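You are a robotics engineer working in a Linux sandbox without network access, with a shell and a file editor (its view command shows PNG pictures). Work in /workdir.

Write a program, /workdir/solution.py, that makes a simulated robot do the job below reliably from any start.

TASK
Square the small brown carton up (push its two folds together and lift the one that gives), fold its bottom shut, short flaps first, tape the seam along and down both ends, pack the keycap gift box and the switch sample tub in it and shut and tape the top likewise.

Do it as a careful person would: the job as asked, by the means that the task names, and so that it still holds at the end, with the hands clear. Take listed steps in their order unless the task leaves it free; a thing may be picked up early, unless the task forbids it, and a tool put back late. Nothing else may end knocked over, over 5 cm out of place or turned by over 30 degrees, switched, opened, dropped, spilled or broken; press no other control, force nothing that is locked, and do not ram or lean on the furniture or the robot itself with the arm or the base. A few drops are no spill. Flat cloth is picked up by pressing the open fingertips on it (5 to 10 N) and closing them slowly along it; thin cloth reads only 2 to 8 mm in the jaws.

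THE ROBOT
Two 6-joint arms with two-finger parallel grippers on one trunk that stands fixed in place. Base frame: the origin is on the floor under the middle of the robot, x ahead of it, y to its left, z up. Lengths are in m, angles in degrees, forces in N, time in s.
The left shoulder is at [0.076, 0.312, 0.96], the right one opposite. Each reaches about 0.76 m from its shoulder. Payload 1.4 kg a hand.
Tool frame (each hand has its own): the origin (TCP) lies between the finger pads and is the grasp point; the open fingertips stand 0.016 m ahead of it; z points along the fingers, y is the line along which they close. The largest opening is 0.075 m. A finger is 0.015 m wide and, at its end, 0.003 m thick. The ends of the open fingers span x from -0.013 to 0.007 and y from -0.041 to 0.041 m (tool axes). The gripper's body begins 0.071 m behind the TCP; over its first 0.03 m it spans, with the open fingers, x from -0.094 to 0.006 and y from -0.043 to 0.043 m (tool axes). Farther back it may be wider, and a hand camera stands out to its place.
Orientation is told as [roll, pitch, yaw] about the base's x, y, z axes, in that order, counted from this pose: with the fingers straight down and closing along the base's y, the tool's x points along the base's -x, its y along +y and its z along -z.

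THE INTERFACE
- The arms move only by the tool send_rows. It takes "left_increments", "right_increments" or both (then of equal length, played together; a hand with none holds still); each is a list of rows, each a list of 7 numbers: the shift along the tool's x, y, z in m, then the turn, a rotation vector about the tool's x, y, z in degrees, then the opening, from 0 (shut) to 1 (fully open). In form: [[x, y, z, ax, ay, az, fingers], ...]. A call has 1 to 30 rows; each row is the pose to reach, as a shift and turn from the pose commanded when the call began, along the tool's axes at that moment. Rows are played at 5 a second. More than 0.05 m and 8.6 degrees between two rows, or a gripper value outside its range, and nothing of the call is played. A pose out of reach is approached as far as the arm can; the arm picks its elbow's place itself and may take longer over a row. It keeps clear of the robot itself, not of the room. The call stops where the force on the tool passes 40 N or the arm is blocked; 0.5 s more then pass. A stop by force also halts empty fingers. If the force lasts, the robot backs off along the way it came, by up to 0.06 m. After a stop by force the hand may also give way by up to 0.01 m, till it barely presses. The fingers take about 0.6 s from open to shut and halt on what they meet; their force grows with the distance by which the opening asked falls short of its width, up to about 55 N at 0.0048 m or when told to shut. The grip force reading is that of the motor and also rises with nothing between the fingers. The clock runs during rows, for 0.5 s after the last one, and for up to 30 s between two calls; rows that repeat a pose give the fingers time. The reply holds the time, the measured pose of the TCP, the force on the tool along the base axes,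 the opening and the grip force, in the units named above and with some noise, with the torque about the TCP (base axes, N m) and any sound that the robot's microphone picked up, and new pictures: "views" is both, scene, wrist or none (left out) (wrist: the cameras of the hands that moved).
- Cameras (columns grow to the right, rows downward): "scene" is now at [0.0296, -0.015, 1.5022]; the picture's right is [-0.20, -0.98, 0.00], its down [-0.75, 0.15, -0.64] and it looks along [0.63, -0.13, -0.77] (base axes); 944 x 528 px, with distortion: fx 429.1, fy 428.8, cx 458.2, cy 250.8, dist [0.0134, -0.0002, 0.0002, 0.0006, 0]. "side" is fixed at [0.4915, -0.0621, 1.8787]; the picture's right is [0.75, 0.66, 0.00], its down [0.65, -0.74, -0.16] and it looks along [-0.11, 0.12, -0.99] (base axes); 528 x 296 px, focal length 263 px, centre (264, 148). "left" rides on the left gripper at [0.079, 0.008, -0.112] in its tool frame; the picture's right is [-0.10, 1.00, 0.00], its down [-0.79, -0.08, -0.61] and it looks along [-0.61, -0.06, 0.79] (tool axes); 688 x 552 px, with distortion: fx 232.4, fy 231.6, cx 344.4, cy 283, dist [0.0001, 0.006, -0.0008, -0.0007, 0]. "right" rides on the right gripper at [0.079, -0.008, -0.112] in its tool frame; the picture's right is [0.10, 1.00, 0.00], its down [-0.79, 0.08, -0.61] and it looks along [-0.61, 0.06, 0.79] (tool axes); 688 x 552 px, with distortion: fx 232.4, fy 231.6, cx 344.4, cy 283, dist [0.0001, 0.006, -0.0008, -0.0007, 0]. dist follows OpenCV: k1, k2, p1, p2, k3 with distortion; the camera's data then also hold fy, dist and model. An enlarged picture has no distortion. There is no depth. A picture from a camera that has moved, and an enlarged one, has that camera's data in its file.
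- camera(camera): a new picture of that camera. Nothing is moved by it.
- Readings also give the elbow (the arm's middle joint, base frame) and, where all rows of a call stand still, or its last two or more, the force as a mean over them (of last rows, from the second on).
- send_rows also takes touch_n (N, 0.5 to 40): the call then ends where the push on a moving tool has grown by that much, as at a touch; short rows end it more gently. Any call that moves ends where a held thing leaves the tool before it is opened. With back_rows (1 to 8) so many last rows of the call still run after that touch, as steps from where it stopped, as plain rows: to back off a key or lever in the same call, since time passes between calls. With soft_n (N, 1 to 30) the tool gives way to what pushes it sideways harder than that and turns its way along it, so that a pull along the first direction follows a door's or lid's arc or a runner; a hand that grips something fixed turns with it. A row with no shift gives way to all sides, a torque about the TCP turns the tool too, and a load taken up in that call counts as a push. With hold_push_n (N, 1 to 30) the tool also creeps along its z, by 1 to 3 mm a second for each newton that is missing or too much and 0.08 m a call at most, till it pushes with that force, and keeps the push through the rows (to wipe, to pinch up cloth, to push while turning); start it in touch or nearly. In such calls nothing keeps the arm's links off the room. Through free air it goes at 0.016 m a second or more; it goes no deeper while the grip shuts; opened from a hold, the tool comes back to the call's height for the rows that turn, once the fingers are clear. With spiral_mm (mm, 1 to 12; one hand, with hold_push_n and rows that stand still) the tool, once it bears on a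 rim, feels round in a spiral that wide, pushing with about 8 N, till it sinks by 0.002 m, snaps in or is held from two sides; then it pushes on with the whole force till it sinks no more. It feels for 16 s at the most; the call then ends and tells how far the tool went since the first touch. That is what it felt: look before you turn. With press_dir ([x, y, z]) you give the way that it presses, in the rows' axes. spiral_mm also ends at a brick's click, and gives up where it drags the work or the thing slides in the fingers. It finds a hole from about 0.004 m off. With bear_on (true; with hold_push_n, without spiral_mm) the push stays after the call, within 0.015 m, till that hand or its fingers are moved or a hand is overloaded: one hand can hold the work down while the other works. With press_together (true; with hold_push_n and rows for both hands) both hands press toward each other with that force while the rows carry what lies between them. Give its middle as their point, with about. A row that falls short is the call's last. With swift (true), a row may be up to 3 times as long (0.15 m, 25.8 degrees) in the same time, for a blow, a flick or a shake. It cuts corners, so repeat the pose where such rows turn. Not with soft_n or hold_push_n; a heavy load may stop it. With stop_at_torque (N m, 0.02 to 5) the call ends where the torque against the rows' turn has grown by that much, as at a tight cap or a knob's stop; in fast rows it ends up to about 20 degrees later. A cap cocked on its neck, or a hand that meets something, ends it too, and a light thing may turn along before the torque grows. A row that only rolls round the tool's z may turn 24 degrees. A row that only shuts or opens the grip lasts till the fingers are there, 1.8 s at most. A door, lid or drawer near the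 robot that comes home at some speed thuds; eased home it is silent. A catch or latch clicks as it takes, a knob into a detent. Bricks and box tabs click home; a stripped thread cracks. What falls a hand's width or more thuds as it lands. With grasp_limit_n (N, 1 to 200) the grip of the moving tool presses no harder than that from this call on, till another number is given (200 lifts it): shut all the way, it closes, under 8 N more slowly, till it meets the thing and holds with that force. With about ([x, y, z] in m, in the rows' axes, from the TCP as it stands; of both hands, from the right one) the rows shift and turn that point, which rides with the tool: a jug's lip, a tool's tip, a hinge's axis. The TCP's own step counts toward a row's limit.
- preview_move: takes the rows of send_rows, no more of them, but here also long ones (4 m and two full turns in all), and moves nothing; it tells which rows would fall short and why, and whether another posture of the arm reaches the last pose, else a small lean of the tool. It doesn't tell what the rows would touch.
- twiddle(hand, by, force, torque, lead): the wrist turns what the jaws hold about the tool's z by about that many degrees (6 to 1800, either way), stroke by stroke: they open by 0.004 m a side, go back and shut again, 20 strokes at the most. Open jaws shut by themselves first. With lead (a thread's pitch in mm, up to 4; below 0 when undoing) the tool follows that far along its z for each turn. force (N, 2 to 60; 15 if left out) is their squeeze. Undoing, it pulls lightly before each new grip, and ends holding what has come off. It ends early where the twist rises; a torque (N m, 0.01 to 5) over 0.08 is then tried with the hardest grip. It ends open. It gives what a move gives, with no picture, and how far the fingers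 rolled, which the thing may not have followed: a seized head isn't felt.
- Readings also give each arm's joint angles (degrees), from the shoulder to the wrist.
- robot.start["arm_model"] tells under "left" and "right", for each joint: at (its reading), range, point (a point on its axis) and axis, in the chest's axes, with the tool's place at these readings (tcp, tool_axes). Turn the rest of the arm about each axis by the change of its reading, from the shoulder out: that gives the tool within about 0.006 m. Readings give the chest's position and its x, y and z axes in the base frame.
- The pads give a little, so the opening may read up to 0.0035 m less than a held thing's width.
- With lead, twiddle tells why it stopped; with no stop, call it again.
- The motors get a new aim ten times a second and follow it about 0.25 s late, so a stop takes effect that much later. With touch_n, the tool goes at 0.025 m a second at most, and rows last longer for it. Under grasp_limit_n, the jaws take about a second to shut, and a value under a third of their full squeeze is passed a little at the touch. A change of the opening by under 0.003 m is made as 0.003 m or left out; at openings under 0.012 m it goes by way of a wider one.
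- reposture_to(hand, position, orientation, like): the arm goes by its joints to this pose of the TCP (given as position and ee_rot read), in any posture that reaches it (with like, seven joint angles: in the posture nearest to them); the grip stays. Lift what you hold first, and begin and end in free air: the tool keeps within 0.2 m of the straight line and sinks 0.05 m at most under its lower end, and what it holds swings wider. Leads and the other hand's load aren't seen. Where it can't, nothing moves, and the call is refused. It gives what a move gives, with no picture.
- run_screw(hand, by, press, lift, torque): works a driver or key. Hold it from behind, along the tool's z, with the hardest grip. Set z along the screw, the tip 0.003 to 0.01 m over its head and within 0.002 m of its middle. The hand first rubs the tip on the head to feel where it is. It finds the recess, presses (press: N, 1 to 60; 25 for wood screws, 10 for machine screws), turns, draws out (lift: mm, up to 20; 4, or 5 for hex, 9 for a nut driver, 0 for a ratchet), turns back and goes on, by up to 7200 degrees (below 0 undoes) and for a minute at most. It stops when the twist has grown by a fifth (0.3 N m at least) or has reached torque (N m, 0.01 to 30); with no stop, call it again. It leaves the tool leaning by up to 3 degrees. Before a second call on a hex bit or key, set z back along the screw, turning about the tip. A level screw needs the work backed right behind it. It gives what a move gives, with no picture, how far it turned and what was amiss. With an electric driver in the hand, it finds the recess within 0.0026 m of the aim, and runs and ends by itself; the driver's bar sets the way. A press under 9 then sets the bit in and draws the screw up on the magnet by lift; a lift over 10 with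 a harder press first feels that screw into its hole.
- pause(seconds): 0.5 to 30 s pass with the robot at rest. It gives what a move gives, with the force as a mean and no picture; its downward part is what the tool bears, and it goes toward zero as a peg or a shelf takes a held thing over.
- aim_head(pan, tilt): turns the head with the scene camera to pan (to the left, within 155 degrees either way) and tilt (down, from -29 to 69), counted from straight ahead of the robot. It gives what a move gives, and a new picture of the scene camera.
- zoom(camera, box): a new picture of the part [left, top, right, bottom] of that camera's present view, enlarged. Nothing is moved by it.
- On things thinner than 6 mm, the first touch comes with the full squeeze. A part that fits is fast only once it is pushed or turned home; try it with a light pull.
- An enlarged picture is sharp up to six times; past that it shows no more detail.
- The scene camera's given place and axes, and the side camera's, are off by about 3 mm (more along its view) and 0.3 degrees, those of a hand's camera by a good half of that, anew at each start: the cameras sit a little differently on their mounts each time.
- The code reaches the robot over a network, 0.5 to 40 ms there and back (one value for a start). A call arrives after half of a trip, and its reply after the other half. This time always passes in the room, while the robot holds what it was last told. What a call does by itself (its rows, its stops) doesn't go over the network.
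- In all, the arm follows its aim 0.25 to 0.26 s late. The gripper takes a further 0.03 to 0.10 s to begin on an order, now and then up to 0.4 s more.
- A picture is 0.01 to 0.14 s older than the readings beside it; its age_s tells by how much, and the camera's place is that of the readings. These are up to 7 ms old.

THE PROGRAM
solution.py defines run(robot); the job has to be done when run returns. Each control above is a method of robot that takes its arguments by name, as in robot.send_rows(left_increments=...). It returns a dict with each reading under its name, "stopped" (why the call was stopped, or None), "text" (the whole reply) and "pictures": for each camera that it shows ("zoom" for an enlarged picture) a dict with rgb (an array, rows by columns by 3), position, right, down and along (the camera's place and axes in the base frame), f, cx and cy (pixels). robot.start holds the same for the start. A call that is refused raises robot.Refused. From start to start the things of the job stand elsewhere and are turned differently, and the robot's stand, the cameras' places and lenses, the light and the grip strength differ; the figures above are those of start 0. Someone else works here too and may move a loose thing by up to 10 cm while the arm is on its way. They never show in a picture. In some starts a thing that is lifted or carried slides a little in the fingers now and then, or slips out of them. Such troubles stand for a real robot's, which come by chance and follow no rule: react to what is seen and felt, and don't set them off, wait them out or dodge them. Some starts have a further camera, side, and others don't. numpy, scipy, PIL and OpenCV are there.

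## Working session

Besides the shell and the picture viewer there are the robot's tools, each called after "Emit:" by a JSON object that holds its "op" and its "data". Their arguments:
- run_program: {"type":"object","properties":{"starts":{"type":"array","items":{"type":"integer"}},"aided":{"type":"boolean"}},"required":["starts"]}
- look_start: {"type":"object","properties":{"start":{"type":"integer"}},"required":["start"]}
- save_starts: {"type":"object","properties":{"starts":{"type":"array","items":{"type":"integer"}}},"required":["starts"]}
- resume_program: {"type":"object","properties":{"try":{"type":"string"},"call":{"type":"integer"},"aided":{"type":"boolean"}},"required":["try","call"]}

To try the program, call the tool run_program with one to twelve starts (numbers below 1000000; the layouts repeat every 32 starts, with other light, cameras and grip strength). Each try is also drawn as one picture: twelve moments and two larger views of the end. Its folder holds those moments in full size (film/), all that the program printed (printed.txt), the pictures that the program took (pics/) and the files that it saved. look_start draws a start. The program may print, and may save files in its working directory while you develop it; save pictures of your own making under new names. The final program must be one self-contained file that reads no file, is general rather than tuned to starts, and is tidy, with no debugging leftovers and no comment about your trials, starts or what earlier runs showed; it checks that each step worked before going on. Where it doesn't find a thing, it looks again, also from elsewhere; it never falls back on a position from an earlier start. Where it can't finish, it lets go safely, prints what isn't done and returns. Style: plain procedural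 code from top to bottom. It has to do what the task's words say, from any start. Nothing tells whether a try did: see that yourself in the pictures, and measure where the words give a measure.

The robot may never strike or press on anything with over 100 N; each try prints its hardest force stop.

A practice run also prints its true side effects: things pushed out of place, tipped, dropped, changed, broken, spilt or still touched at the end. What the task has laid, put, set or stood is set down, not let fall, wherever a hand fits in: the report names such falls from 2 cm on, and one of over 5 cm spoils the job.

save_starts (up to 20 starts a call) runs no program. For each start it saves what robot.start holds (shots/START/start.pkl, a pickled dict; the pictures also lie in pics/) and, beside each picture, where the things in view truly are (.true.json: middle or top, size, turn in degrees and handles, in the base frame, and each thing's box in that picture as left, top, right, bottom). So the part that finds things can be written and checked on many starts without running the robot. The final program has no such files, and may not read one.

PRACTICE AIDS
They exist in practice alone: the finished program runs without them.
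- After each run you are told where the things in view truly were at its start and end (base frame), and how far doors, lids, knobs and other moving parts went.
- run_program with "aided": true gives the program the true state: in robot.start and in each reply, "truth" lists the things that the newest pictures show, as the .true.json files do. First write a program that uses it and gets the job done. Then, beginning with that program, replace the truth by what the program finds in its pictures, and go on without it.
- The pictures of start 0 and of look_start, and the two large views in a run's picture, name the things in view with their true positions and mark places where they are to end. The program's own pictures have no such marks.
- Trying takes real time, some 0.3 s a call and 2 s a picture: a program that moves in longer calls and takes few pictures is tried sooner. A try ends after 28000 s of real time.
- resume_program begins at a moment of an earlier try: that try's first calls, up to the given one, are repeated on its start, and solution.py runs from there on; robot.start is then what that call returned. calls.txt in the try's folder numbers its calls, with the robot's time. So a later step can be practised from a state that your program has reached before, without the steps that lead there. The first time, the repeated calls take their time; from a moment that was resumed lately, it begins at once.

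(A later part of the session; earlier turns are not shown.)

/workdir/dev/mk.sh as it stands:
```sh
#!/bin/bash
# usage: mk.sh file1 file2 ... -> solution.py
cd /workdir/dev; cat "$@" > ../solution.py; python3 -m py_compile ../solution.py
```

```bash
cd /workdir/dev; cat lib0.py; cat go.sh
```

```text
import numpy as np, cv2, pickle, json, time
from scipy.spatial.transform import Rotation as Rot
np.set_printoptions(precision=4, suppress=True, linewidth=200)
R0 = np.diag([-1., 1., -1.])
HANDS = ('left', 'right')
def rotv(v): return Rot.from_rotvec(np.asarray(v, float), degrees=True).as_matrix()
def rx(a): return rotv([a,0,0])
def ry(a): return rotv([0,a,0])
def rz(a): return rotv([0,0,a])
def rpy(r,p,y): return rz(y)@ry(p)@rx(r)@R0
def to_rpy(R): return Rot.from_matrix(R@R0.T).as_euler('xyz', degrees=True)
def logr(R): return Rot.from_matrix(R).as_rotvec(degrees=True)
def unit(v): v=np.asarray(v,float); return v/np.linalg.norm(v)
def V(*a): return np.array(a,float)
def frame(z, x):
    z=unit(z); x=np.asarray(x,float); x=unit(x-z*(x@z)); return np.column_stack([x,np.cross(z,x),z])
class G: pass
S = G()
def fk(m, q, chest=V(0,0,0.96), links=False):
    R=np.eye(3); t=np.zeros(3); pts=[]; axes=[]
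    for i in range(7):
        p=np.array(m['point'][i]); a=np.array(m['axis'][i])
        pts.append(R@p+t+chest); axes.append(R@a)
        if i==2: continue
        Ri=rotv(unit(a)*(q[i]-m['at'][i]))
        t=R@(p-Ri@p)+t; R=R@Ri
    Rt=Rot.from_matrix(np.array(m['tool_axes']).T).as_matrix()
    P=R@np.array(m['tcp'])+t+chest
    if links: return P,R@Rt,np.array(pts),np.array(axes)
    return P,R@Rt
def ik(m,p,R,q0=None,it=60):
    q=np.array(m['at'] if q0 is None else q0,float); lo,hi=np.array(m['range']).T
    for k in range(it):
        P,Q,pts,ax=fk(m,q,links=True)
        e=np.r_[p-P,np.radians(logr(R@Q.T))*0.2]
        if np.linalg.norm(e)<1e-5: break
        J=np.vstack([np.cross(ax,P-pts).T,ax.T*0.2])
        d=np.degrees(J.T@np.linalg.solve(J@J.T+1e-4*np.eye(6),e))
        d*=min(1,25/max(abs(d).max(),1e-9))
        q=np.clip(q+d,lo,hi)
    P,Q=fk(m,q)
    return q,np.linalg.norm(p-P),np.linalg.norm(logr(R@Q.T))
def init(robot):
    S.robot=robot; S.r=robot.start; S.log=[]; S.n=0
    S.model=robot.start.get('arm_model')
    S.cmd={h:meas(h) for h in HANDS}; S.open={h:min(1,S.r[h+'_opening']/0.075) for h in HANDS}
    S.truth=robot.start.get('truth')
def meas(h): return np.array(S.r[h+'_position']), rpy(*S.r[h+'_ee_rot'])
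def call(name, **kw):
    t0=time.time()
    r=getattr(S.robot,name)(**kw); S.n+=1
    if 'left_position' in r: S.r=r
    if r.get('truth'): S.truth=r['truth']; KNOWN.update({t['name']:t for t in S.truth})
    S.log.append((S.n,name,kw,{k:v for k,v in r.items() if k!='pictures'},time.time()-t0))
    return r
def save(): pickle.dump(S.log,open('log.pkl','wb'))
def show(tag,h):
    p,R=meas(h); c,C=S.cmd[h]
    f=lambda v,n=0:','.join(f'{x:.{n}f}' for x in v)
    print(f"[{S.n}] {tag} {h[0]} p={f(p*1000)} d={f((p-c)*1000,1)} dR={f(logr(R@C.T))} F={f(S.r[h+'_wrist_force'])} o={S.r[h+'_opening']*1000:.1f}"+(f" STOP {S.r['stopped']}" if S.r['stopped'] else ''))
def path(a,b,step,turn,n=None):
    (p0,Q0,o0),(p1,Q1,o1)=a,b
    w=logr(Q1@Q0.T)
    n=n or max(1,int(np.ceil(max(np.linalg.norm(p1-p0)/step,np.linalg.norm(w)/turn)-1e-9)))
    return [(p0+(p1-p0)*k/n,rotv(w*k/n)@Q0,o0+(o1-o0)*k/n) for k in range(1,n+1)]
def play(paths, **kw):
    n=max(len(v) for v in paths.values())
    paths={h:v+[v[-1]]*(n-len(v)) for h,v in paths.items()}
    for i in range(0,n,30):
        a={}
        for h,v in paths.items():
            c,C=S.cmd[h]
            a[h+'_increments']=[[*map(float,C.T@(p-c)),*map(float,logr(C.T@R)),float(np.clip(o,0,1))] for p,R,o in v[i:i+30]]
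        k2=dict(kw)
        if i+30<n: k2.pop('views',None)
        r=call('send_rows',**a,**k2)
        for h,v in paths.items():
            p,R,o=v[i:i+30][-1]; S.cmd[h]=(p,R); S.open[h]=o
        if r['stopped']:
            for h in paths: S.cmd[h]=meas(h)
            break
    return r
def line(h,p=None,R=None,o=None,step=0.03,turn=7,n=None):
    c,C=S.cmd[h]
    return path((c,C,S.open[h]),(c if p is None else np.array(p,float),C if R is None else R,S.open[h] if o is None else o),step,turn,n)
def move(h,p=None,R=None,o=None,step=0.03,turn=7,n=None,hold=0,**kw):
    P=line(h,p,R,o,step,turn,n)
    return play({h:P+[P[-1]]*hold},**kw)
def thing(name):
    for t in S.truth:
        if t['name']==name: return t
    return KNOWN.get(name)
KNOWN={}
def project(pic,P):
    P=np.asarray(P,float)-pic['position']
    x=P@pic['right']/(P@pic['along']); y=P@pic['down']/(P@pic['along'])
    if 'dist' in pic and pic['dist'] is not None:
        k1,k2,p1,p2,k3=pic['dist']; r2=x*x+y*y; g=1+k1*r2+k2*r2*r2+k3*r2**3
        x,y=x*g+2*p1*x*y+p2*(r2+2*x*x),y*g+p1*(r2+2*y*y)+2*p2*x*y
    return np.stack([pic['cx']+pic['f']*x,pic['cy']+pic.get('fy',pic['f'])*y],-1)
def ray(pic,uv):
    uv=np.asarray(uv,float); x0=(uv[...,0]-pic['cx'])/pic['f']; y0=(uv[...,1]-pic['cy'])/pic.get('fy',pic['f']); x,y=x0,y0
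    if 'dist' in pic and pic['dist'] is not None:
        k1,k2,p1,p2,k3=pic['dist']
        for _ in range(8):
            r2=x*x+y*y; g=1+k1*r2+k2*r2*r2+k3*r2**3
            x,y=(x0-2*p1*x*y-p2*(r2+2*x*x))/g,(y0-p1*(r2+2*y*y)-2*p2*x*y)/g
    return x[...,None]*np.array(pic['right'])+y[...,None]*np.array(pic['down'])+np.array(pic['along'])
def onz(pic,uv,z):
    d=ray(pic,uv); p=np.array(pic['position']); return p+d*((z-p[2])/d[...,2])[...,None]
def loadpic(base):
    d=json.load(open(base+'.json')); d={k:(np.array(v) if isinstance(v,list) else v) for k,v in d.items()}
    d['rgb']=cv2.imread(base+'.png')[:,:,::-1].copy(); return d
def reach(h,P,verbose=True):
    q=np.array(S.r[h+'_joint angles']); worst=0
    for i,(p,R,o) in enumerate(P):
        q,e,a=ik(S.model[h],p,R,q)
        if e>0.002 or a>1:
            if verbose: print('UNREACH',h,i,len(P),p,to_rpy(R).round(),q.round(),round(e,4),round(a,1))
            return False
    return True
_play=play
def play(paths,**kw):
    for h,P in paths.items(): reach(h,P)
    r=_play(paths,**kw)
    for l in [l for l in r['text'].split('\n') if 'stops so far' not in l]:
        if not any(l.startswith(k) for k in ('t:','left_','right_','chest','head pan','right joints','left joints')): print('   >>',l[:300])
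    for h in paths:
        if h+' hand out of reach' in r['text']: S.cmd[h]=meas(h)
    return r
def zoom_at(cam,pic,P,half):
    u=project(pic,P); H,W=pic['rgb'].shape[:2]; hy=half*H/W
    x=np.clip(u[0],half,W-half); y=np.clip(u[1],hy,H-hy)
    return call('zoom',camera=cam,box=[float(x-half),float(y-hy),float(x+half),float(y+hy)])['pictures']['zoom']
TABLE=0.74; UP=V(0,0,1)
def tcp(tip,R): return np.array(tip)-0.016*R[:,2]
def tipof(h): p,R=meas(h); return p+0.016*R[:,2]
def status(tag=''):
    c=thing('small brown carton'); s=f"[{S.n}] {tag} C={','.join(str(round(x*1000)) for x in c['centre'])} y{c['yaw']:.0f} t{c['tilt']}" if c else tag
    for t in sorted(S.truth,key=lambda t:t['name'].split()[::-1]):
        if 'moves' in t and (abs(t['now'])>0.5): s+=' '+''.join(w[0].upper() if i==0 else w[0] for i,w in enumerate(t['name'].split()[3:])).replace('Bbf','Kbf').replace('Btf','Ktf').replace('Bw','Kw')+f"={t['now']:.1f}"
    print(s)
def look(tag='',cam='scene'):
    r=call('camera',camera=cam); status(tag); return r['pictures'][cam]
def both(PL,PR,**kw): return play({'left':PL,'right':PR},**kw)
def chain(h,poses,step=0.03,turn=7):
    c,C=S.cmd[h]; a=(c,C,S.open[h]); P=[]
    for b in poses:
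        b=(np.array(b[0],float),b[1],a[2] if len(b)<3 or b[2] is None else b[2]); P+=path(a,b,step,turn); a=b
    return P
SH={'left':V(0.06,0.3,0.96),'right':V(0.06,-0.3,0.96)}
LO=V(-148,-88,2,-88,2,-118); HI=V(173,118,175,88,178,118)
def aik(h,p,R,pts=False):
    """joint angles (6) and the least margin to a joint's end in degrees"""
    w=np.asarray(p)-0.1664*R[:,2]-0.044*R[:,0]-SH[h]
    az=np.arctan2(w[1],w[0]); A=rz(np.degrees(az)); Q=A.T@R; z=Q[:,2]
    side=np.arcsin(np.clip(z[1],-1,1)); ph=np.arctan2(-z[2],z[0])
    if ph<-2.0: ph+=2*np.pi
    a=np.hypot(w[0],w[1])-0.074*np.cos(ph)-0.02; b=w[2]+0.074*np.sin(ph)
    l1,l2=0.264,0.2522; d=np.hypot(a,b); over=max(0,d-(l1+l2-1e-4)); d=np.clip(d,0.02,l1+l2-1e-4)
    th=np.arctan2(b,a)+np.arccos(np.clip((l1*l1+d*d-l2*l2)/(2*l1*d),-1,1))
    inner=np.degrees(np.arccos((l1*l1+l2*l2-d*d)/(2*l1*l2)))
    q2=90-np.degrees(th); q4=193.76-inner; q5=np.degrees(ph)-q2-q4+90
    B=ry(np.degrees(ph))@rz(np.degrees(side)); x=B.T@Q[:,0]; roll=np.degrees(np.arctan2(x[1],-x[2]))
    s=1 if h=='right' else -1
    q=V(s*np.degrees(az),q2,q4,q5,90-s*np.degrees(side),s*roll)
    m=min((q-LO).min(),(HI-q).min(),q4-20)-over*1000
    if not pts: return q,m
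    s0=SH[h]+A@V(0.02,0,0); el=s0+A@V(l1*np.cos(th),0,l1*np.sin(th)); j5=s0+A@V(a,0,b)
    return q,m,np.array([s0,el,j5,w+SH[h]])
def reach(h,P,verbose=True):
    for i,(p,R,o) in enumerate(P):
        q,m=aik(h,p,R)
        if m<0:
            if verbose: print('UNREACH',h,i,len(P),p,to_rpy(R).round(),q.round()); raise RuntimeError('unreachable')
            return False
    return True
ROLLER=V(0.142,-0.050,0); GRIP=V(-0.075,-0.0175,-0.008); GA=25
def gunframe(d,psi):
    d=unit(d); s,c=np.sin(np.radians(psi)),np.cos(np.radians(psi))
    u=-s*d-c*UP; v=-c*d+s*UP
    return np.column_stack([u,v,np.cross(u,v)])
def gunpose(roller,Gm): return (np.array(roller)+Gm@(GRIP-ROLLER), Gm@rpy(0,-GA,0), 0)
def gunstat(tag=''):
    g=thing('teal tape gun'); print(tag,'gun',g and (g['centre'],g['yaw'],g['tilt'],g.get('handles')), [t for t in S.truth if 'tape' in t['name'] and t['name']!='teal tape gun'])
GB=20; GRIPB=V(-0.045,-0.0175,0.0); RB=rpy(0,-GB,0)@rz(180); ROLL=V(0.036,0.009,0)
def gunpose(roller,Gm): return (np.array(roller)+Gm@(GRIPB-ROLLER), Gm@RB, 0)
def az(a): return V(np.cos(np.radians(a)),np.sin(np.radians(a)),0)
def afk(h,q):
    s=1 if h=='right' else -1
    th=np.radians(90-q[1]); fo=th-np.radians(q[2]-13.76); ph=q[1]+q[2]+q[3]-90; A=rz(s*q[0])
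    w=V(0.02+0.264*np.cos(th)+0.2522*np.cos(fo),0,0.264*np.sin(th)+0.2522*np.sin(fo))+ry(ph)@V(0.074,0,0)
    B=A@ry(ph)@rz(s*(90-q[4])); ro=np.radians(s*q[5]); R=frame(B[:,0],B@V(0,np.sin(ro),-np.cos(ro)))
    return SH[h]+A@w+0.1664*R[:,2]+0.044*R[:,0],R
def jchain(h,poses,step=0.035,turn=7.5):
    c,C=S.cmd[h]; q0=aik(h,c,C)[0]; o0=S.open[h]; P=[]
    for b in poses:
        q1=aik(h,b[0],b[1])[0]; o1=o0 if len(b)<3 or b[2] is None else b[2]; n=1
        while True:
            W=[afk(h,q0+(q1-q0)*k/n) for k in range(n+1)]
            if all(np.linalg.norm(a[0]-b_[0])<=step and np.linalg.norm(logr(a[1]@b_[1].T))<=turn for a,b_ in zip(W,W[1:])): break
            n+=1
        P+=[(p,R,o0+(o1-o0)*k/n) for k,(p,R) in enumerate(W)][1:]; q0,o0=q1,o1
    return P
def rollerof():
    p,R=meas('right'); Gm=R@RB.T; return p-Gm@(GRIPB-ROLLER)
def gshow(tag):
    p,R=meas('right'); c,C=S.cmd['right']; rc=c-C@RB.T@(GRIPB-ROLLER); r=rollerof(); f=lambda v,n=0:','.join(f'{x:.{n}f}' for x in v)
    print(f"[{S.n}] {tag} roller={f(r*1000)} d={f((r-rc)*1000,1)} dR={f(logr(R@C.T),1)} F={f(S.r['right_wrist_force'])} T={f(S.r['right_torque'],2)} o={S.r['right_opening']*1000:.1f}"+(f" STOP {S.r['stopped']}" if S.r['stopped'] else ''))
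KJ=V(4.5,4,4,0.18,0.19,0.18)
def jac(h,q):
    p0,Q0=afk(h,q); J=np.zeros((6,6))
    for i in range(6):
        d=np.zeros(6); d[i]=0.01; p,R=afk(h,q+d); J[:3,i]=(p-p0)/np.radians(0.01); J[3:,i]=logr(R@Q0.T)/0.01
    return J
def loaded(h,p,R,forces):
    """pose to command so that the hand stands at p,R while exerting forces [(F,point)]"""
    q=aik(h,p,R)[0]; W=np.zeros(6)
    for F,at in forces: W+=np.r_[F,np.cross(at-p,F)]
    return afk(h,q+jac(h,q).T@W/KJ)
GUNW=3.6; GUNC=V(0.035,-0.003,0)
def gunload(roller,Gm,F=V(0,0,0)):
    p,R,_=gunpose(roller,Gm); return (*loaded('right',p,R,[(GUNW*UP,roller+Gm@(GUNC-ROLLER)),(np.array(F,float),roller)]),0)
def gat(tag,roller,Gm):
    p,R=meas('right'); r=rollerof(); f=lambda v,n=0:','.join(f'{x:.{n}f}' for x in v)
    print(f"[{S.n}] {tag} roller={f(r*1000)} d={f((r-roller)*1000,1)} dR={f(logr(R@(Gm@RB).T),1)} F={f(S.r['right_wrist_force'])} o={S.r['right_opening']*1000:.1f}"+(f" STOP {S.r['stopped']}" if S.r['stopped'] else ''))
_init=init
def init(robot):
    _init(robot)
    KNOWN.update(globals().get('KNOWN0',{}))
    if 'RESUME' in globals(): S.cmd={h:(np.array(RESUME[h][0]),rotv(RESUME[h][1])) for h in HANDS}; S.open={h:RESUME[h][2] for h in HANDS}
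def tipload(h,tip,R,F=(0,0,0),o=0):
    return (*loaded(h,tcp(tip,R),R,[(np.array(F,float),np.array(tip))]),o)
def tshow(tag,A,ex):
    s=f'[{S.n}] {tag}'
    for h in HANDS:
        t=tipof(h)-A; s+=f" {h[0]}: s={t@ex*1000:.1f} z={t[2]*1000:.1f} rpy={to_rpy(meas(h)[1]).round()} F={np.array(S.r[h+'_wrist_force'])@ex:.0f},{S.r[h+'_wrist_force'][2]:.0f}"
    print(s)
def rx(a): c,s=np.cos(np.radians(a)),np.sin(np.radians(a)); return np.array([[1,0,0],[0,c,-s],[0,s,c]])
def ry(a): c,s=np.cos(np.radians(a)),np.sin(np.radians(a)); return np.array([[c,0,s],[0,1,0],[-s,0,c]])
def rz(a): c,s=np.cos(np.radians(a)),np.sin(np.radians(a)); return np.array([[c,-s,0],[s,c,0],[0,0,1]])
def spheres(h,p,R,o=1,load=None):
    w=0.0375*o; L=[(-0.003,s*(w+0.0015),0.014,0.002) for s in (-1,1)]
    for s in (-1,1):
        for k in (0.3,0.6,1.0):
            y=s*min(0.043,w+0.003+0.02*k); L+=[(0.006,y,0.016-0.087*k,0.0),(-0.013-0.081*k,y,0.016-0.087*k,0.0)]
        L+=[(x,s*0.035,-0.086,0.018) for x in (-0.008,-0.044,-0.08)]
    L=np.array(L+[(-0.044,0,-0.125,0.036),(0.085,0,-0.118,0.02),(0.055,0,-0.125,0.01),(0.025,0,-0.132,0.01)]+(load or [])); q,m,(sh,el,j4,j5)=aik(h,p,R,True)
    f=unit(j4-el); s=az(90+q[0]*(1 if h=='right' else -1)); bend=el+0.06*(0.238*f+0.971*np.cross(f,s)); top=np.cross(unit(j5-j4),s)
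    arm=[(*j5,0.042),(*(j5+0.05*top),0.04),(*j4,0.045),(*el,0.055),(*bend,0.045)]+[(*(bend+(j4-bend)*k/6),0.04) for k in range(1,6)]+[(*(el+(sh-el)*k/6),0.042) for k in range(1,7)]
    return np.vstack([np.c_[p+L[:,:3]@R.T,L[:,3]],arm])
def boxd(P,c,Q,half):
    d=np.abs((P[:,:3]-c)@Q)-half
    return np.linalg.norm(np.maximum(d,0),axis=1)+np.minimum(d.max(1),0)-P[:,3]
def apart(P,Q): return (np.linalg.norm(P[:,None,:3]-Q[None,:,:3],axis=2)-P[:,None,3]-Q[None,:,3]).min()
S.edge=0.28; S.boxes={}; S.load={'left':None,'right':None}
def room(P,skip=()):
    B=[(V(S.edge+0.5,0,0.7),np.eye(3),V(0.5,2,0.04)),(V(S.edge+0.47,0,0.87),np.eye(3),V(0.09,2,0.135)),(V(S.edge+0.45,0,0.77),np.eye(3),V(0.105,2,0.04)),(V(0,0,0.85),np.eye(3),V(0.155,0.41,0.043)),(V(-0.042,0,1.3),np.eye(3),V(0.032,0.032,0.4))]
    return min(boxd(P[:-3],*b).min() for b in B+[b for k,b in S.boxes.items() if k not in skip])
def other(h): return 'left' if h=='right' else 'right'
def travel(h,p,R,o=None,step=0.04,turn=8):
    o0=S.open[h]; o=o0 if o is None else o; g=other(h); O=spheres(g,*S.cmd[g],S.open[g],S.load[g])
    def clear(q): P=spheres(h,*afk(h,q),max(o,o0),S.load[h]); return min(room(P),apart(P,O)-0.02)
    qa,qb=aik(h,*S.cmd[h])[0],aik(h,p,R)[0]; ca,cb=clear(qa),clear(qb); pa=S.cmd[h][0]
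    def ok(q0,q1):
        n=int(abs(q1-q0).max()/4)+2
        for k in np.linspace(0,1,n)[1:]:
            q=q0+(q1-q0)*k; t=afk(h,q)[0]
            if clear(q)<min(0.03,ca-0.003+0.15*np.linalg.norm(t-pa),cb-0.003+0.15*np.linalg.norm(t-p)): return False
        return True
    way=[qb] if ok(qa,qb) else None; rng=np.random.default_rng(0); lo,hi=LO+6,HI-6; lo[2]=26
    def near(q,k): return np.clip(q+k*(V(0,-18,4,0,0,0)+rng.normal(size=6)*V(10,12,15,15,12,8)),lo,hi)
    A,B=[qa],[qb]
    for i in range(200):
        if way: break
        a,b=near(qa,0.3+i*0.02),near(qb,0.3+i*0.02)
        if ok(qa,a):
            A.append(a); way=next(([a,x,qb] for x in B[:8] if ok(a,x)),None)
        if not way and ok(b,qb):
            B.append(b); way=next(([x,b,qb] for x in A[:8] if ok(x,b)),None)
    if not way: raise RuntimeError(f'no way for {h} {ca} {cb}')
    P=jchain(h,[afk(h,q) for q in way],step,turn)
    return play({h:[(a,b,o0+(o-o0)*min(1,(k+1)/3)) for k,(a,b,_) in enumerate(P)]})
def boxes(carton):
    """obstacles from the true state; carton: (centre, yaw, half sizes)"""
    S.boxes['carton']=(np.array(carton[0]),rz(carton[1]),V(*carton[2]))
    for n in ('keycap gift box','switch sample tub','teal tape gun'):
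        t=thing(n)
        if t and t['centre'][2]<0.8: S.boxes[n]=(np.array(t['centre']),rz(t['yaw']),np.array(t['size'])/2)
def leaned(h,tip,R,spare=8):
    """R, leant away from the shoulder by as little as brings the fingertips within reach"""
    a=unit(np.cross(tip-SH[h],UP)); ok=lambda k:(lambda q:q[2]>20+spare and q[3]<88-spare/2)(aik(h,tcp(tip,rotv(a*k)@R),rotv(a*k)@R)[0])
    if ok(0): return R
    lo,hi=0,60
    for _ in range(8):
        k=(lo+hi)/2; lo,hi=(lo,k) if ok(k) else (k,hi)
    return rotv(a*hi)@R
#!/bin/bash
# go.sh eN.py START | go.sh eN.py RUN CALL
cd /workdir/dev; ./mk.sh lib0.py $1; [ -n "$3" ] && python3 res.py $2 $3; python3 dry.py $2 $3
```

```bash
cd /workdir/dev; for f in st1.py st2.py st3.py; do echo "#### $f"; cat $f; done
```

```text
#### st1.py
def theta():
    for n in ('left','right','back'):
        w=thing(f'small brown carton {n} wall')
        if w: return 180-w['now'] if n=='back' else w['now']
def onarc(A,ex,th,s,out):
    c,n=np.cos(np.radians(th)),np.sin(np.radians(th)); return A+(0.22+s*c+out*n)*ex+(0.0035+s*n-out*c)*UP,n*ex-c*UP
def crack(cc,yaw):
    Y=rz(yaw+90); ex=Y@V(0,-1,0); A=V(cc[0],cc[1],TABLE)-0.11*ex
    RL=Y@rpy(-33,0,0); RR=Y@rpy(16,0,0); l=A-0.007*ex; r=A+0.39*ex
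    L=lambda p,F=(0,0,0): tipload('left',p,RL,F); R=lambda p,F=(0,0,0): tipload('right',p,RR,F)
    both(jchain('left',[L(l+0.06*UP)]),jchain('right',[R(r+0.07*UP)]))
    both(chain('left',[L(l+0.015*UP)]),chain('right',[R(r+0.015*UP)]))
    both(chain('left',[L(l,-6*UP)],0.005),chain('right',[R(r,-1.5*UP)],0.005))
    zr=tipof('right')[2]-TABLE; r=r+(zr+0.0055)*UP; r1=r-0.026*ex; A=A-0.004*ex
    both(chain('left',[L(l,-12*UP+5*ex)],0.005),chain('right',[R(r),R(r1,-3*ex)],0.004))
    move('right',*R(r1+0.012*UP,-6*ex),step=0.005)
    both(chain('left',[L(l,-16*UP+15*ex)],0.005,2),chain('right',[R(r1+0.012*UP,-17*ex),R(r1+0.03*UP-0.003*ex,-17*ex)],0.005))
    PL=[];PR=[]
    for th in np.arange(14,31,2):
        f=np.interp(th,[13,24],[17,8]); PR.append(R(onarc(A,ex,th,0.15,0)[0]+zr*UP,-f*ex)); PL.append(L(l,-(8+0.4*f)*UP+0.9*f*ex))
    both(PL,PR); tshow('30',A,ex); look()
    if theta()<10 and 'Fake' not in str(type(S.robot)): raise RuntimeError('did not give')
    PR=[R(onarc(A,ex,th,0.15,0)[0]+zr*UP,-np.interp(th,[30,55],[8,4])*ex) for th in np.arange(33,58,3)]
    play({'right':PR}); tshow('57',A,ex); look()
    PR=[R(onarc(A,ex,th,0.15,0)[0]+zr*UP+np.interp(th,[10,30],[0.03,0])*ex,-2*ex) for th in np.arange(52,7,-4)]
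    play({'right':PR}); look('rest')
    return A,Y
def fork(A,Y,th,up=0.0,back=0.0,N=0.0,tau=15):
    ex=Y@V(0,-1,0); p=np.interp(th,[15,80],[3,20]); t=np.radians(tau); a=np.radians(max(th,90-tau)); g=0.075
    R=Y@rx(tau)@ry(-p)@R0; C=onarc(A,ex,th,0.15,0)[0]+0.0035*UP+0.003*np.sin(a)*ex
    low=C-(g*np.sin(t)-up)*(UP+ex/np.tan(a))+back*ex
    return tipload('right',low-g/2*(np.cos(t)*ex-np.sin(t)*UP),R,-np.interp(th,[15,45,70,110,130],[7,6,2,1.5,0])*ex*(back==0)-N*UP,1)
def fup(th): return np.interp(th,[17,40,60,95],[0.002,0.006,0.006,0.001])
def fN(th): return np.interp(th,[95,110,130],[0,4,3])
def erect(A,Y,th0,shift=0.12,top=140):
    ex=Y@V(0,-1,0); RL=Y@rpy(-36,0,0)
    PL=[];PR=[]
    for th in np.linspace(th0,110,40):
        a=A+shift*np.interp(th,[25,75],[0,1])*ex; f=np.interp(th,[15,45,70],[7,6,2])
        PR.append(fork(a,Y,th,fup(th),N=fN(th)))
        RL=Y@rpy(-np.interp(th,[70,105],[36,52]),0,0); PL.append(tipload('left',a+0.002*UP,RL,f*ex))
    p,R,o=fork(A,Y,th0,0.002,back=0.015)
    both(chain('left',[tipload('left',A-0.005*ex+0.002*UP,Y@rpy(-36,0,0))],0.01),chain('right',[(S.cmd['right'][0]+0.07*UP,R,0),(p+0.05*UP,R,1),(p,R,1)],0.015)); A=a
    both(chain('left',PL[:1],0.004),chain('right',PR[:1],0.004)); tshow('sq',A,ex); look()
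    both(PL[:20],PR[:20]); tshow('mid',A,ex); look()
    both(PL[20:],PR[20:]); tshow('110',A,ex); look()
    play({'left':chain('left',[tipload('left',A-0.05*ex+0.02*UP,RL),tipload('left',A-0.16*ex+0.10*UP,Y@rpy(-38,0,0))])}); look('left away')
    bend(A,Y,112,top)
    return A
def bend(A,Y,th0,top,hold=0):
    ex=Y@V(0,-1,0); P=[fork(A,Y,th,0,N=fN(th)) for th in np.arange(th0,top+0.1,2)]
    play({'right':P+P[-1:]*hold}); tshow('top',A,ex); look()
    play({'right':[fork(A,Y,th,np.interp(th,[90,115],[0.008,0])) for th in np.arange(top-2,64,-3)]}); look('rest')
def overbend(A,Y,th0,top,hold=0):
    play({'right':chain('right',[fork(A,Y,th0,0.008,back=0.01),fork(A,Y,th0,0,N=7)],0.005)}); bend(A,Y,th0,top,hold)
def lying():
    t=thing('small brown carton'); Y=rz(t['yaw']+90); return V(*t['centre'][:2],TABLE)-0.11*Y@V(0,-1,0),Y
#### st2.py
def pin(h,P,yaw,gap=0.0,F=0.0,W=0.0,dz=0.0):
    """shut fingertips on an end wall, at the axis through P"""
    sg=-1 if h=='left' else 1; Y=rz(yaw); inw=Y@V(0,sg,0); tip=P-(0.113+gap)*inw+sg*dz/2*UP
    p=np.clip((np.hypot(*(tip-SH[h])[:2])-0.25)*120+(tip[2]-0.82)*150,0,45)
    R=Y@ry(-p)@rz(-sg*12)@rx(sg*50)@R0
    return tipload(h,tip-0.007*R[:,0],R,F*inw+W*UP,0)
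def hang(P0,y0,P1,y1,top,F=8,dz=0.0,wait=3):
    pl=lambda f,step=0.03,**k:play({h:chain(h,f(h),step) for h in HANDS},**k)
    play({h:jchain(h,[pin(h,P0+0.1*UP,y0,0.05)]) for h in HANDS})
    pl(lambda h:[pin(h,P0,y0,0.025,dz=dz),pin(h,P0,y0,0.008,dz=dz)],0.02)
    pl(lambda h:[pin(h,P0,y0,F=F,dz=dz)],0.005); look('held'); [show('held',h) for h in HANDS]
    H=lambda h,P,y:pin(h,P,y,F=F,W=0.45,dz=dz); hi=V(*P1[:2],top)
    for k,z in ((0.3,0.6),(0.6,0.9),(1,1)):
        P=P0+(hi-P0)*V(k,k,z); pl(lambda h:[H(h,P,y0+(y1-y0)*k)],0.006 if k>0.5 else 0.012); look(f'up {P}')
    for i in range(wait): call('pause',seconds=0.8); look('wait')
    pl(lambda h:[H(h,P1-0.003*UP,y1)],0.005); look('down'); [show('down',h) for h in HANDS]
    pl(lambda h:[pin(h,P1,y1,0.012)],0.006); pl(lambda h:[pin(h,P1+0.08*UP,y1,0.05)]); look('free')
def onflap(K,M,b,beta,sg,o=0.0,deep=0.04,back=0.0):
    """jaws on the long flap whose crease is at K; M: the carton's axes; b: how far the flap is bent outward"""
    Fm=M@ry(b); z=Fm@V(0,-np.sin(np.radians(beta)),-np.cos(np.radians(beta)))
    return (K+deep*Fm[:,2]-back*z,frame(z,sg*np.cross(Fm[:,0],z)),o)
def standup(K0,y0,c1,y1,tall=0.176,bend=18):
    K1=c1+rz(y1)@V(0.075,0,tall); M0=rz(y0)@ry(-90); M1=rz(y1)
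    def plan(h,sg,beta,b0):
        g=lambda back,dz:onflap(K0+dz*UP,M0,b0,beta,sg,0.8,back=back)
        A=[g(0.08,0.02),g(0.06,-0.008),g(0,0.002)]; B=[]
        for k in np.linspace(0,1,9):
            M=rz(y0+(y1-y0)*k)@ry(np.interp(k,[0,1],[-90+b0,0])); K=K0+(K1-K0)*k-0.03*np.sin(np.pi*k)*V(1,0,0)
            low=min((M@V(x,0,z))[2] for x in (0,-0.15) for z in (-tall,0.075))
            B.append(onflap(V(K[0],K[1],TABLE+0.025-low),M,0,beta,sg))
        C=[onflap(K1-0.002*UP,M1,0,beta,sg),onflap(K1-0.002*UP,M1,bend,beta,sg),onflap(K1,M1,3,beta,sg,0.8),onflap(K1,M1,3,beta,sg,0.8,back=0.075)]
        return A,B,C
    opts=[(h,sg,beta,b0) for h in HANDS for sg in (-1,1) for beta in (-40,-30,-20,0,20,30,40) for b0 in (10,18,26)]
    score=lambda o:min(12,min(aik(o[0],*w[:2])[1] for part in plan(*o) for w in part))-0.05*(abs(o[2])+o[3])
    o=max(opts,key=score); h=o[0]; A,B,C=plan(*o); print(o,score(o))
    travel(h,*A[0]); play({h:chain(h,A[1:],0.02)}); look('at')
    move(h,o=0,grasp_limit_n=20); show('grip',h); look('grip')
    play({h:chain(h,B,0.02)}); look('over')
    play({h:chain(h,C[:1],0.008)}); look('down'); show('down',h)
    play({h:chain(h,C[1:2],0.008,4)}); look('bent'); show('down',h)
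    play({h:chain(h,[(*C[1][:2],0.5)]+C[2:])}); look('free')
#### st3.py
def upright():
    t=thing('small brown carton'); Y=rz(t['yaw']+90); th=np.radians(theta())
    return V(*t['centre'][:2],TABLE)+0.0768*Y@V(np.sin(th),-np.cos(th),0)-0.0*UP,t['yaw']+90
def onfold(h,H,inw,style,a,rho,out=0.0,F=0.0):
    """shut fingertips on the outside of a flap (hinge H, folding toward inw) that stands at angle a"""
    leans,sides,turn=style; al=np.cross(UP,inw); s,k=np.sin(np.radians(a)),np.cos(np.radians(a)); n=-k*inw+s*UP
    lean,side=(np.tan(np.radians(np.interp(a,[0,90,150],v))) for v in (leans,sides))
    z=unit(-UP+lean*inw+side*al); R=leaned(h,H+rho*(s*inw+k*UP)+out*n,frame(z,rz(turn)@-inw),14)
    tip=H+rho*(s*inw+k*UP)+(0.002+out+0.01*abs(R[:,0]@n)+0.002*abs(R[:,1]@n))*n
    return tipload(h,tip+0.003*R[:,0],R,-F*n,0)
def fold(H,inw,st,top,hold,rho,Fmax):
    on=lambda h,a,**k:onfold(h,H[h],inw[h],st[h],a,np.interp(a,[30,90],rho),**k)
    for h in HANDS: travel(h,*onfold(h,H[h],inw[h],st[h],0,0.10,0.035))
    play({h:chain(h,[onfold(h,H[h],inw[h],st[h],0,0.06,0.025)],0.02) for h in HANDS})
    print('apart',min(apart(*[spheres(h,*on(h,a)) for h in HANDS]) for a in (70,90,top)))
    for A in np.array_split(np.linspace(-12,top,26),2):
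        r=play({h:chain(h,[on(h,a,F=np.interp(a,[0,10,top],[0,1.5,Fmax])) for a in A]) for h in HANDS}); look(f'to {A[-1]:.0f}'); [show('',h) for h in HANDS]
        if r['stopped']: raise RuntimeError('stopped')
    if hold: call('pause',seconds=hold)
    a0=max(30,top-90); P={h:chain(h,[on(h,a,out=0.015*(top-a)/(top-a0)) for a in np.linspace(top,a0,10)]) for h in HANDS}
    play({h:P[h]+path(P[h][-1],(P[h][-1][0]-0.04*P[h][-1][1][:,2],*P[h][-1][1:]),0.02,5) for h in HANDS}); look('rest')
def shorts(c,yaw,zc):
    Y=rz(yaw); c=V(*c[:2],zc-0.003); st=((34,32,17),(0,0,0),0)
    fold({'left':c+0.11*Y[:,1],'right':c-0.11*Y[:,1]},{'left':-Y[:,1],'right':Y[:,1]},{'left':st,'right':st},152,10,(0.055,0.05),4)
def drag(c0,y0,c1,y1,zc,lift):
    def plan(side,beta):
        at=lambda c,y,dz=0,o=0,back=0:onflap(V(*c[:2],zc+dz)+side*0.0768*az(y),rz(y),0,beta,1,o,back=back)
        return [at(c0,y0,0,0.8,0.075),at(c0,y0,0,0.8)],[at(c0,y0,lift),*[at(c0+(c1-c0)*k,y0+(y1-y0)*k,lift) for k in (0.25,0.5,0.75,1)],at(c1,y1)],[at(c1,y1,0,0.8),at(c1,y1,0,0.8,0.09)]
    opts=[(s,b) for s in (-1,1) for b in (25,30,35,40,45)]
    score=lambda o:min(10,min(aik('left',*w[:2])[1] for part in plan(*o) for w in part))-0.1*o[1]
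    o=max(opts,key=score); print(o,score(o)); A,B,C=plan(*o)
    travel('left',*A[0]); move('left',*A[1],step=0.02); move('left',o=0,grasp_limit_n=25); show('grip','left'); look('grip')
    play({'left':chain('left',B,0.012,4)}); look('there'); play({'left':chain('left',C[:1]*3+C,0.025)}); look('free')
def longs(c,yaw,zc):
    Y=rz(yaw); c=V(*c[:2],zc+0.001)
    fold({'left':c+0.0768*Y[:,0]+0.015*Y[:,1],'right':c-0.0768*Y[:,0]-0.015*Y[:,1]},{'left':-Y[:,0],'right':Y[:,0]},{'left':((15,12,0),(40,30,0),90),'right':((18,14,0),(0,0,0),-90)},90,0,(0.055,0.044),5)
def holder(c,yaw,zc,s,up=0.0,N=0.0,p=35,o=1.0):
    Y=rz(yaw); R=Y@rz(-90)@ry(-p)@R0
    return tipload('left',V(*c[:2],zc+0.005+up)+s*Y[:,1]-0.007*R[:,0],R,-N*UP,o)
def shut(c,yaw,zc):
    tall=zc+0.075-TABLE; boxes((c+tall/2*UP,yaw,(0.08,0.115,tall/2)))
    shorts(c,yaw,zc)
    if not DRY(): c,yaw=upright()
    boxes((c+tall/2*UP,yaw,(0.08,0.115,tall/2))); travel('right',V(0.25,-0.42,1.02),rpy(0,-15,0))
    W=V(S.edge+0.155,-0.11,TABLE); drag(c,yaw,W,54,zc,0.012 if zc>0.9 else 0.002); c,yaw=(W,54) if DRY() else upright()
    boxes((c+tall/2*UP,yaw,(0.08,0.115,tall/2))); longs(c,yaw,zc); hold1(c,yaw,zc)
def hold1(c,yaw,zc):
    tall=zc+0.075-TABLE
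    if not DRY(): c,yaw=upright()
    boxes((c+(tall-0.018)/2*UP,yaw,(0.075,0.11,(tall-0.018)/2))); travel('right',V(0.3,-0.38,1.02),rpy(0,-15,0))
    travel('left',*holder(c,yaw,zc,0.07,0.065))
    play({'left':chain('left',[holder(c,yaw,zc,0.07,0.0,9)],0.006)+[holder(c,yaw,zc,0.07,0.0,9,o=o) for o in (0.9,0.75,0.6,0.5)]}); move('left',*holder(c,yaw,zc,0.07,-0.004,16,o=0.5),n=4); look('held'); show('','left')
def DRY(): return 'Fake' in str(type(S.robot))
```

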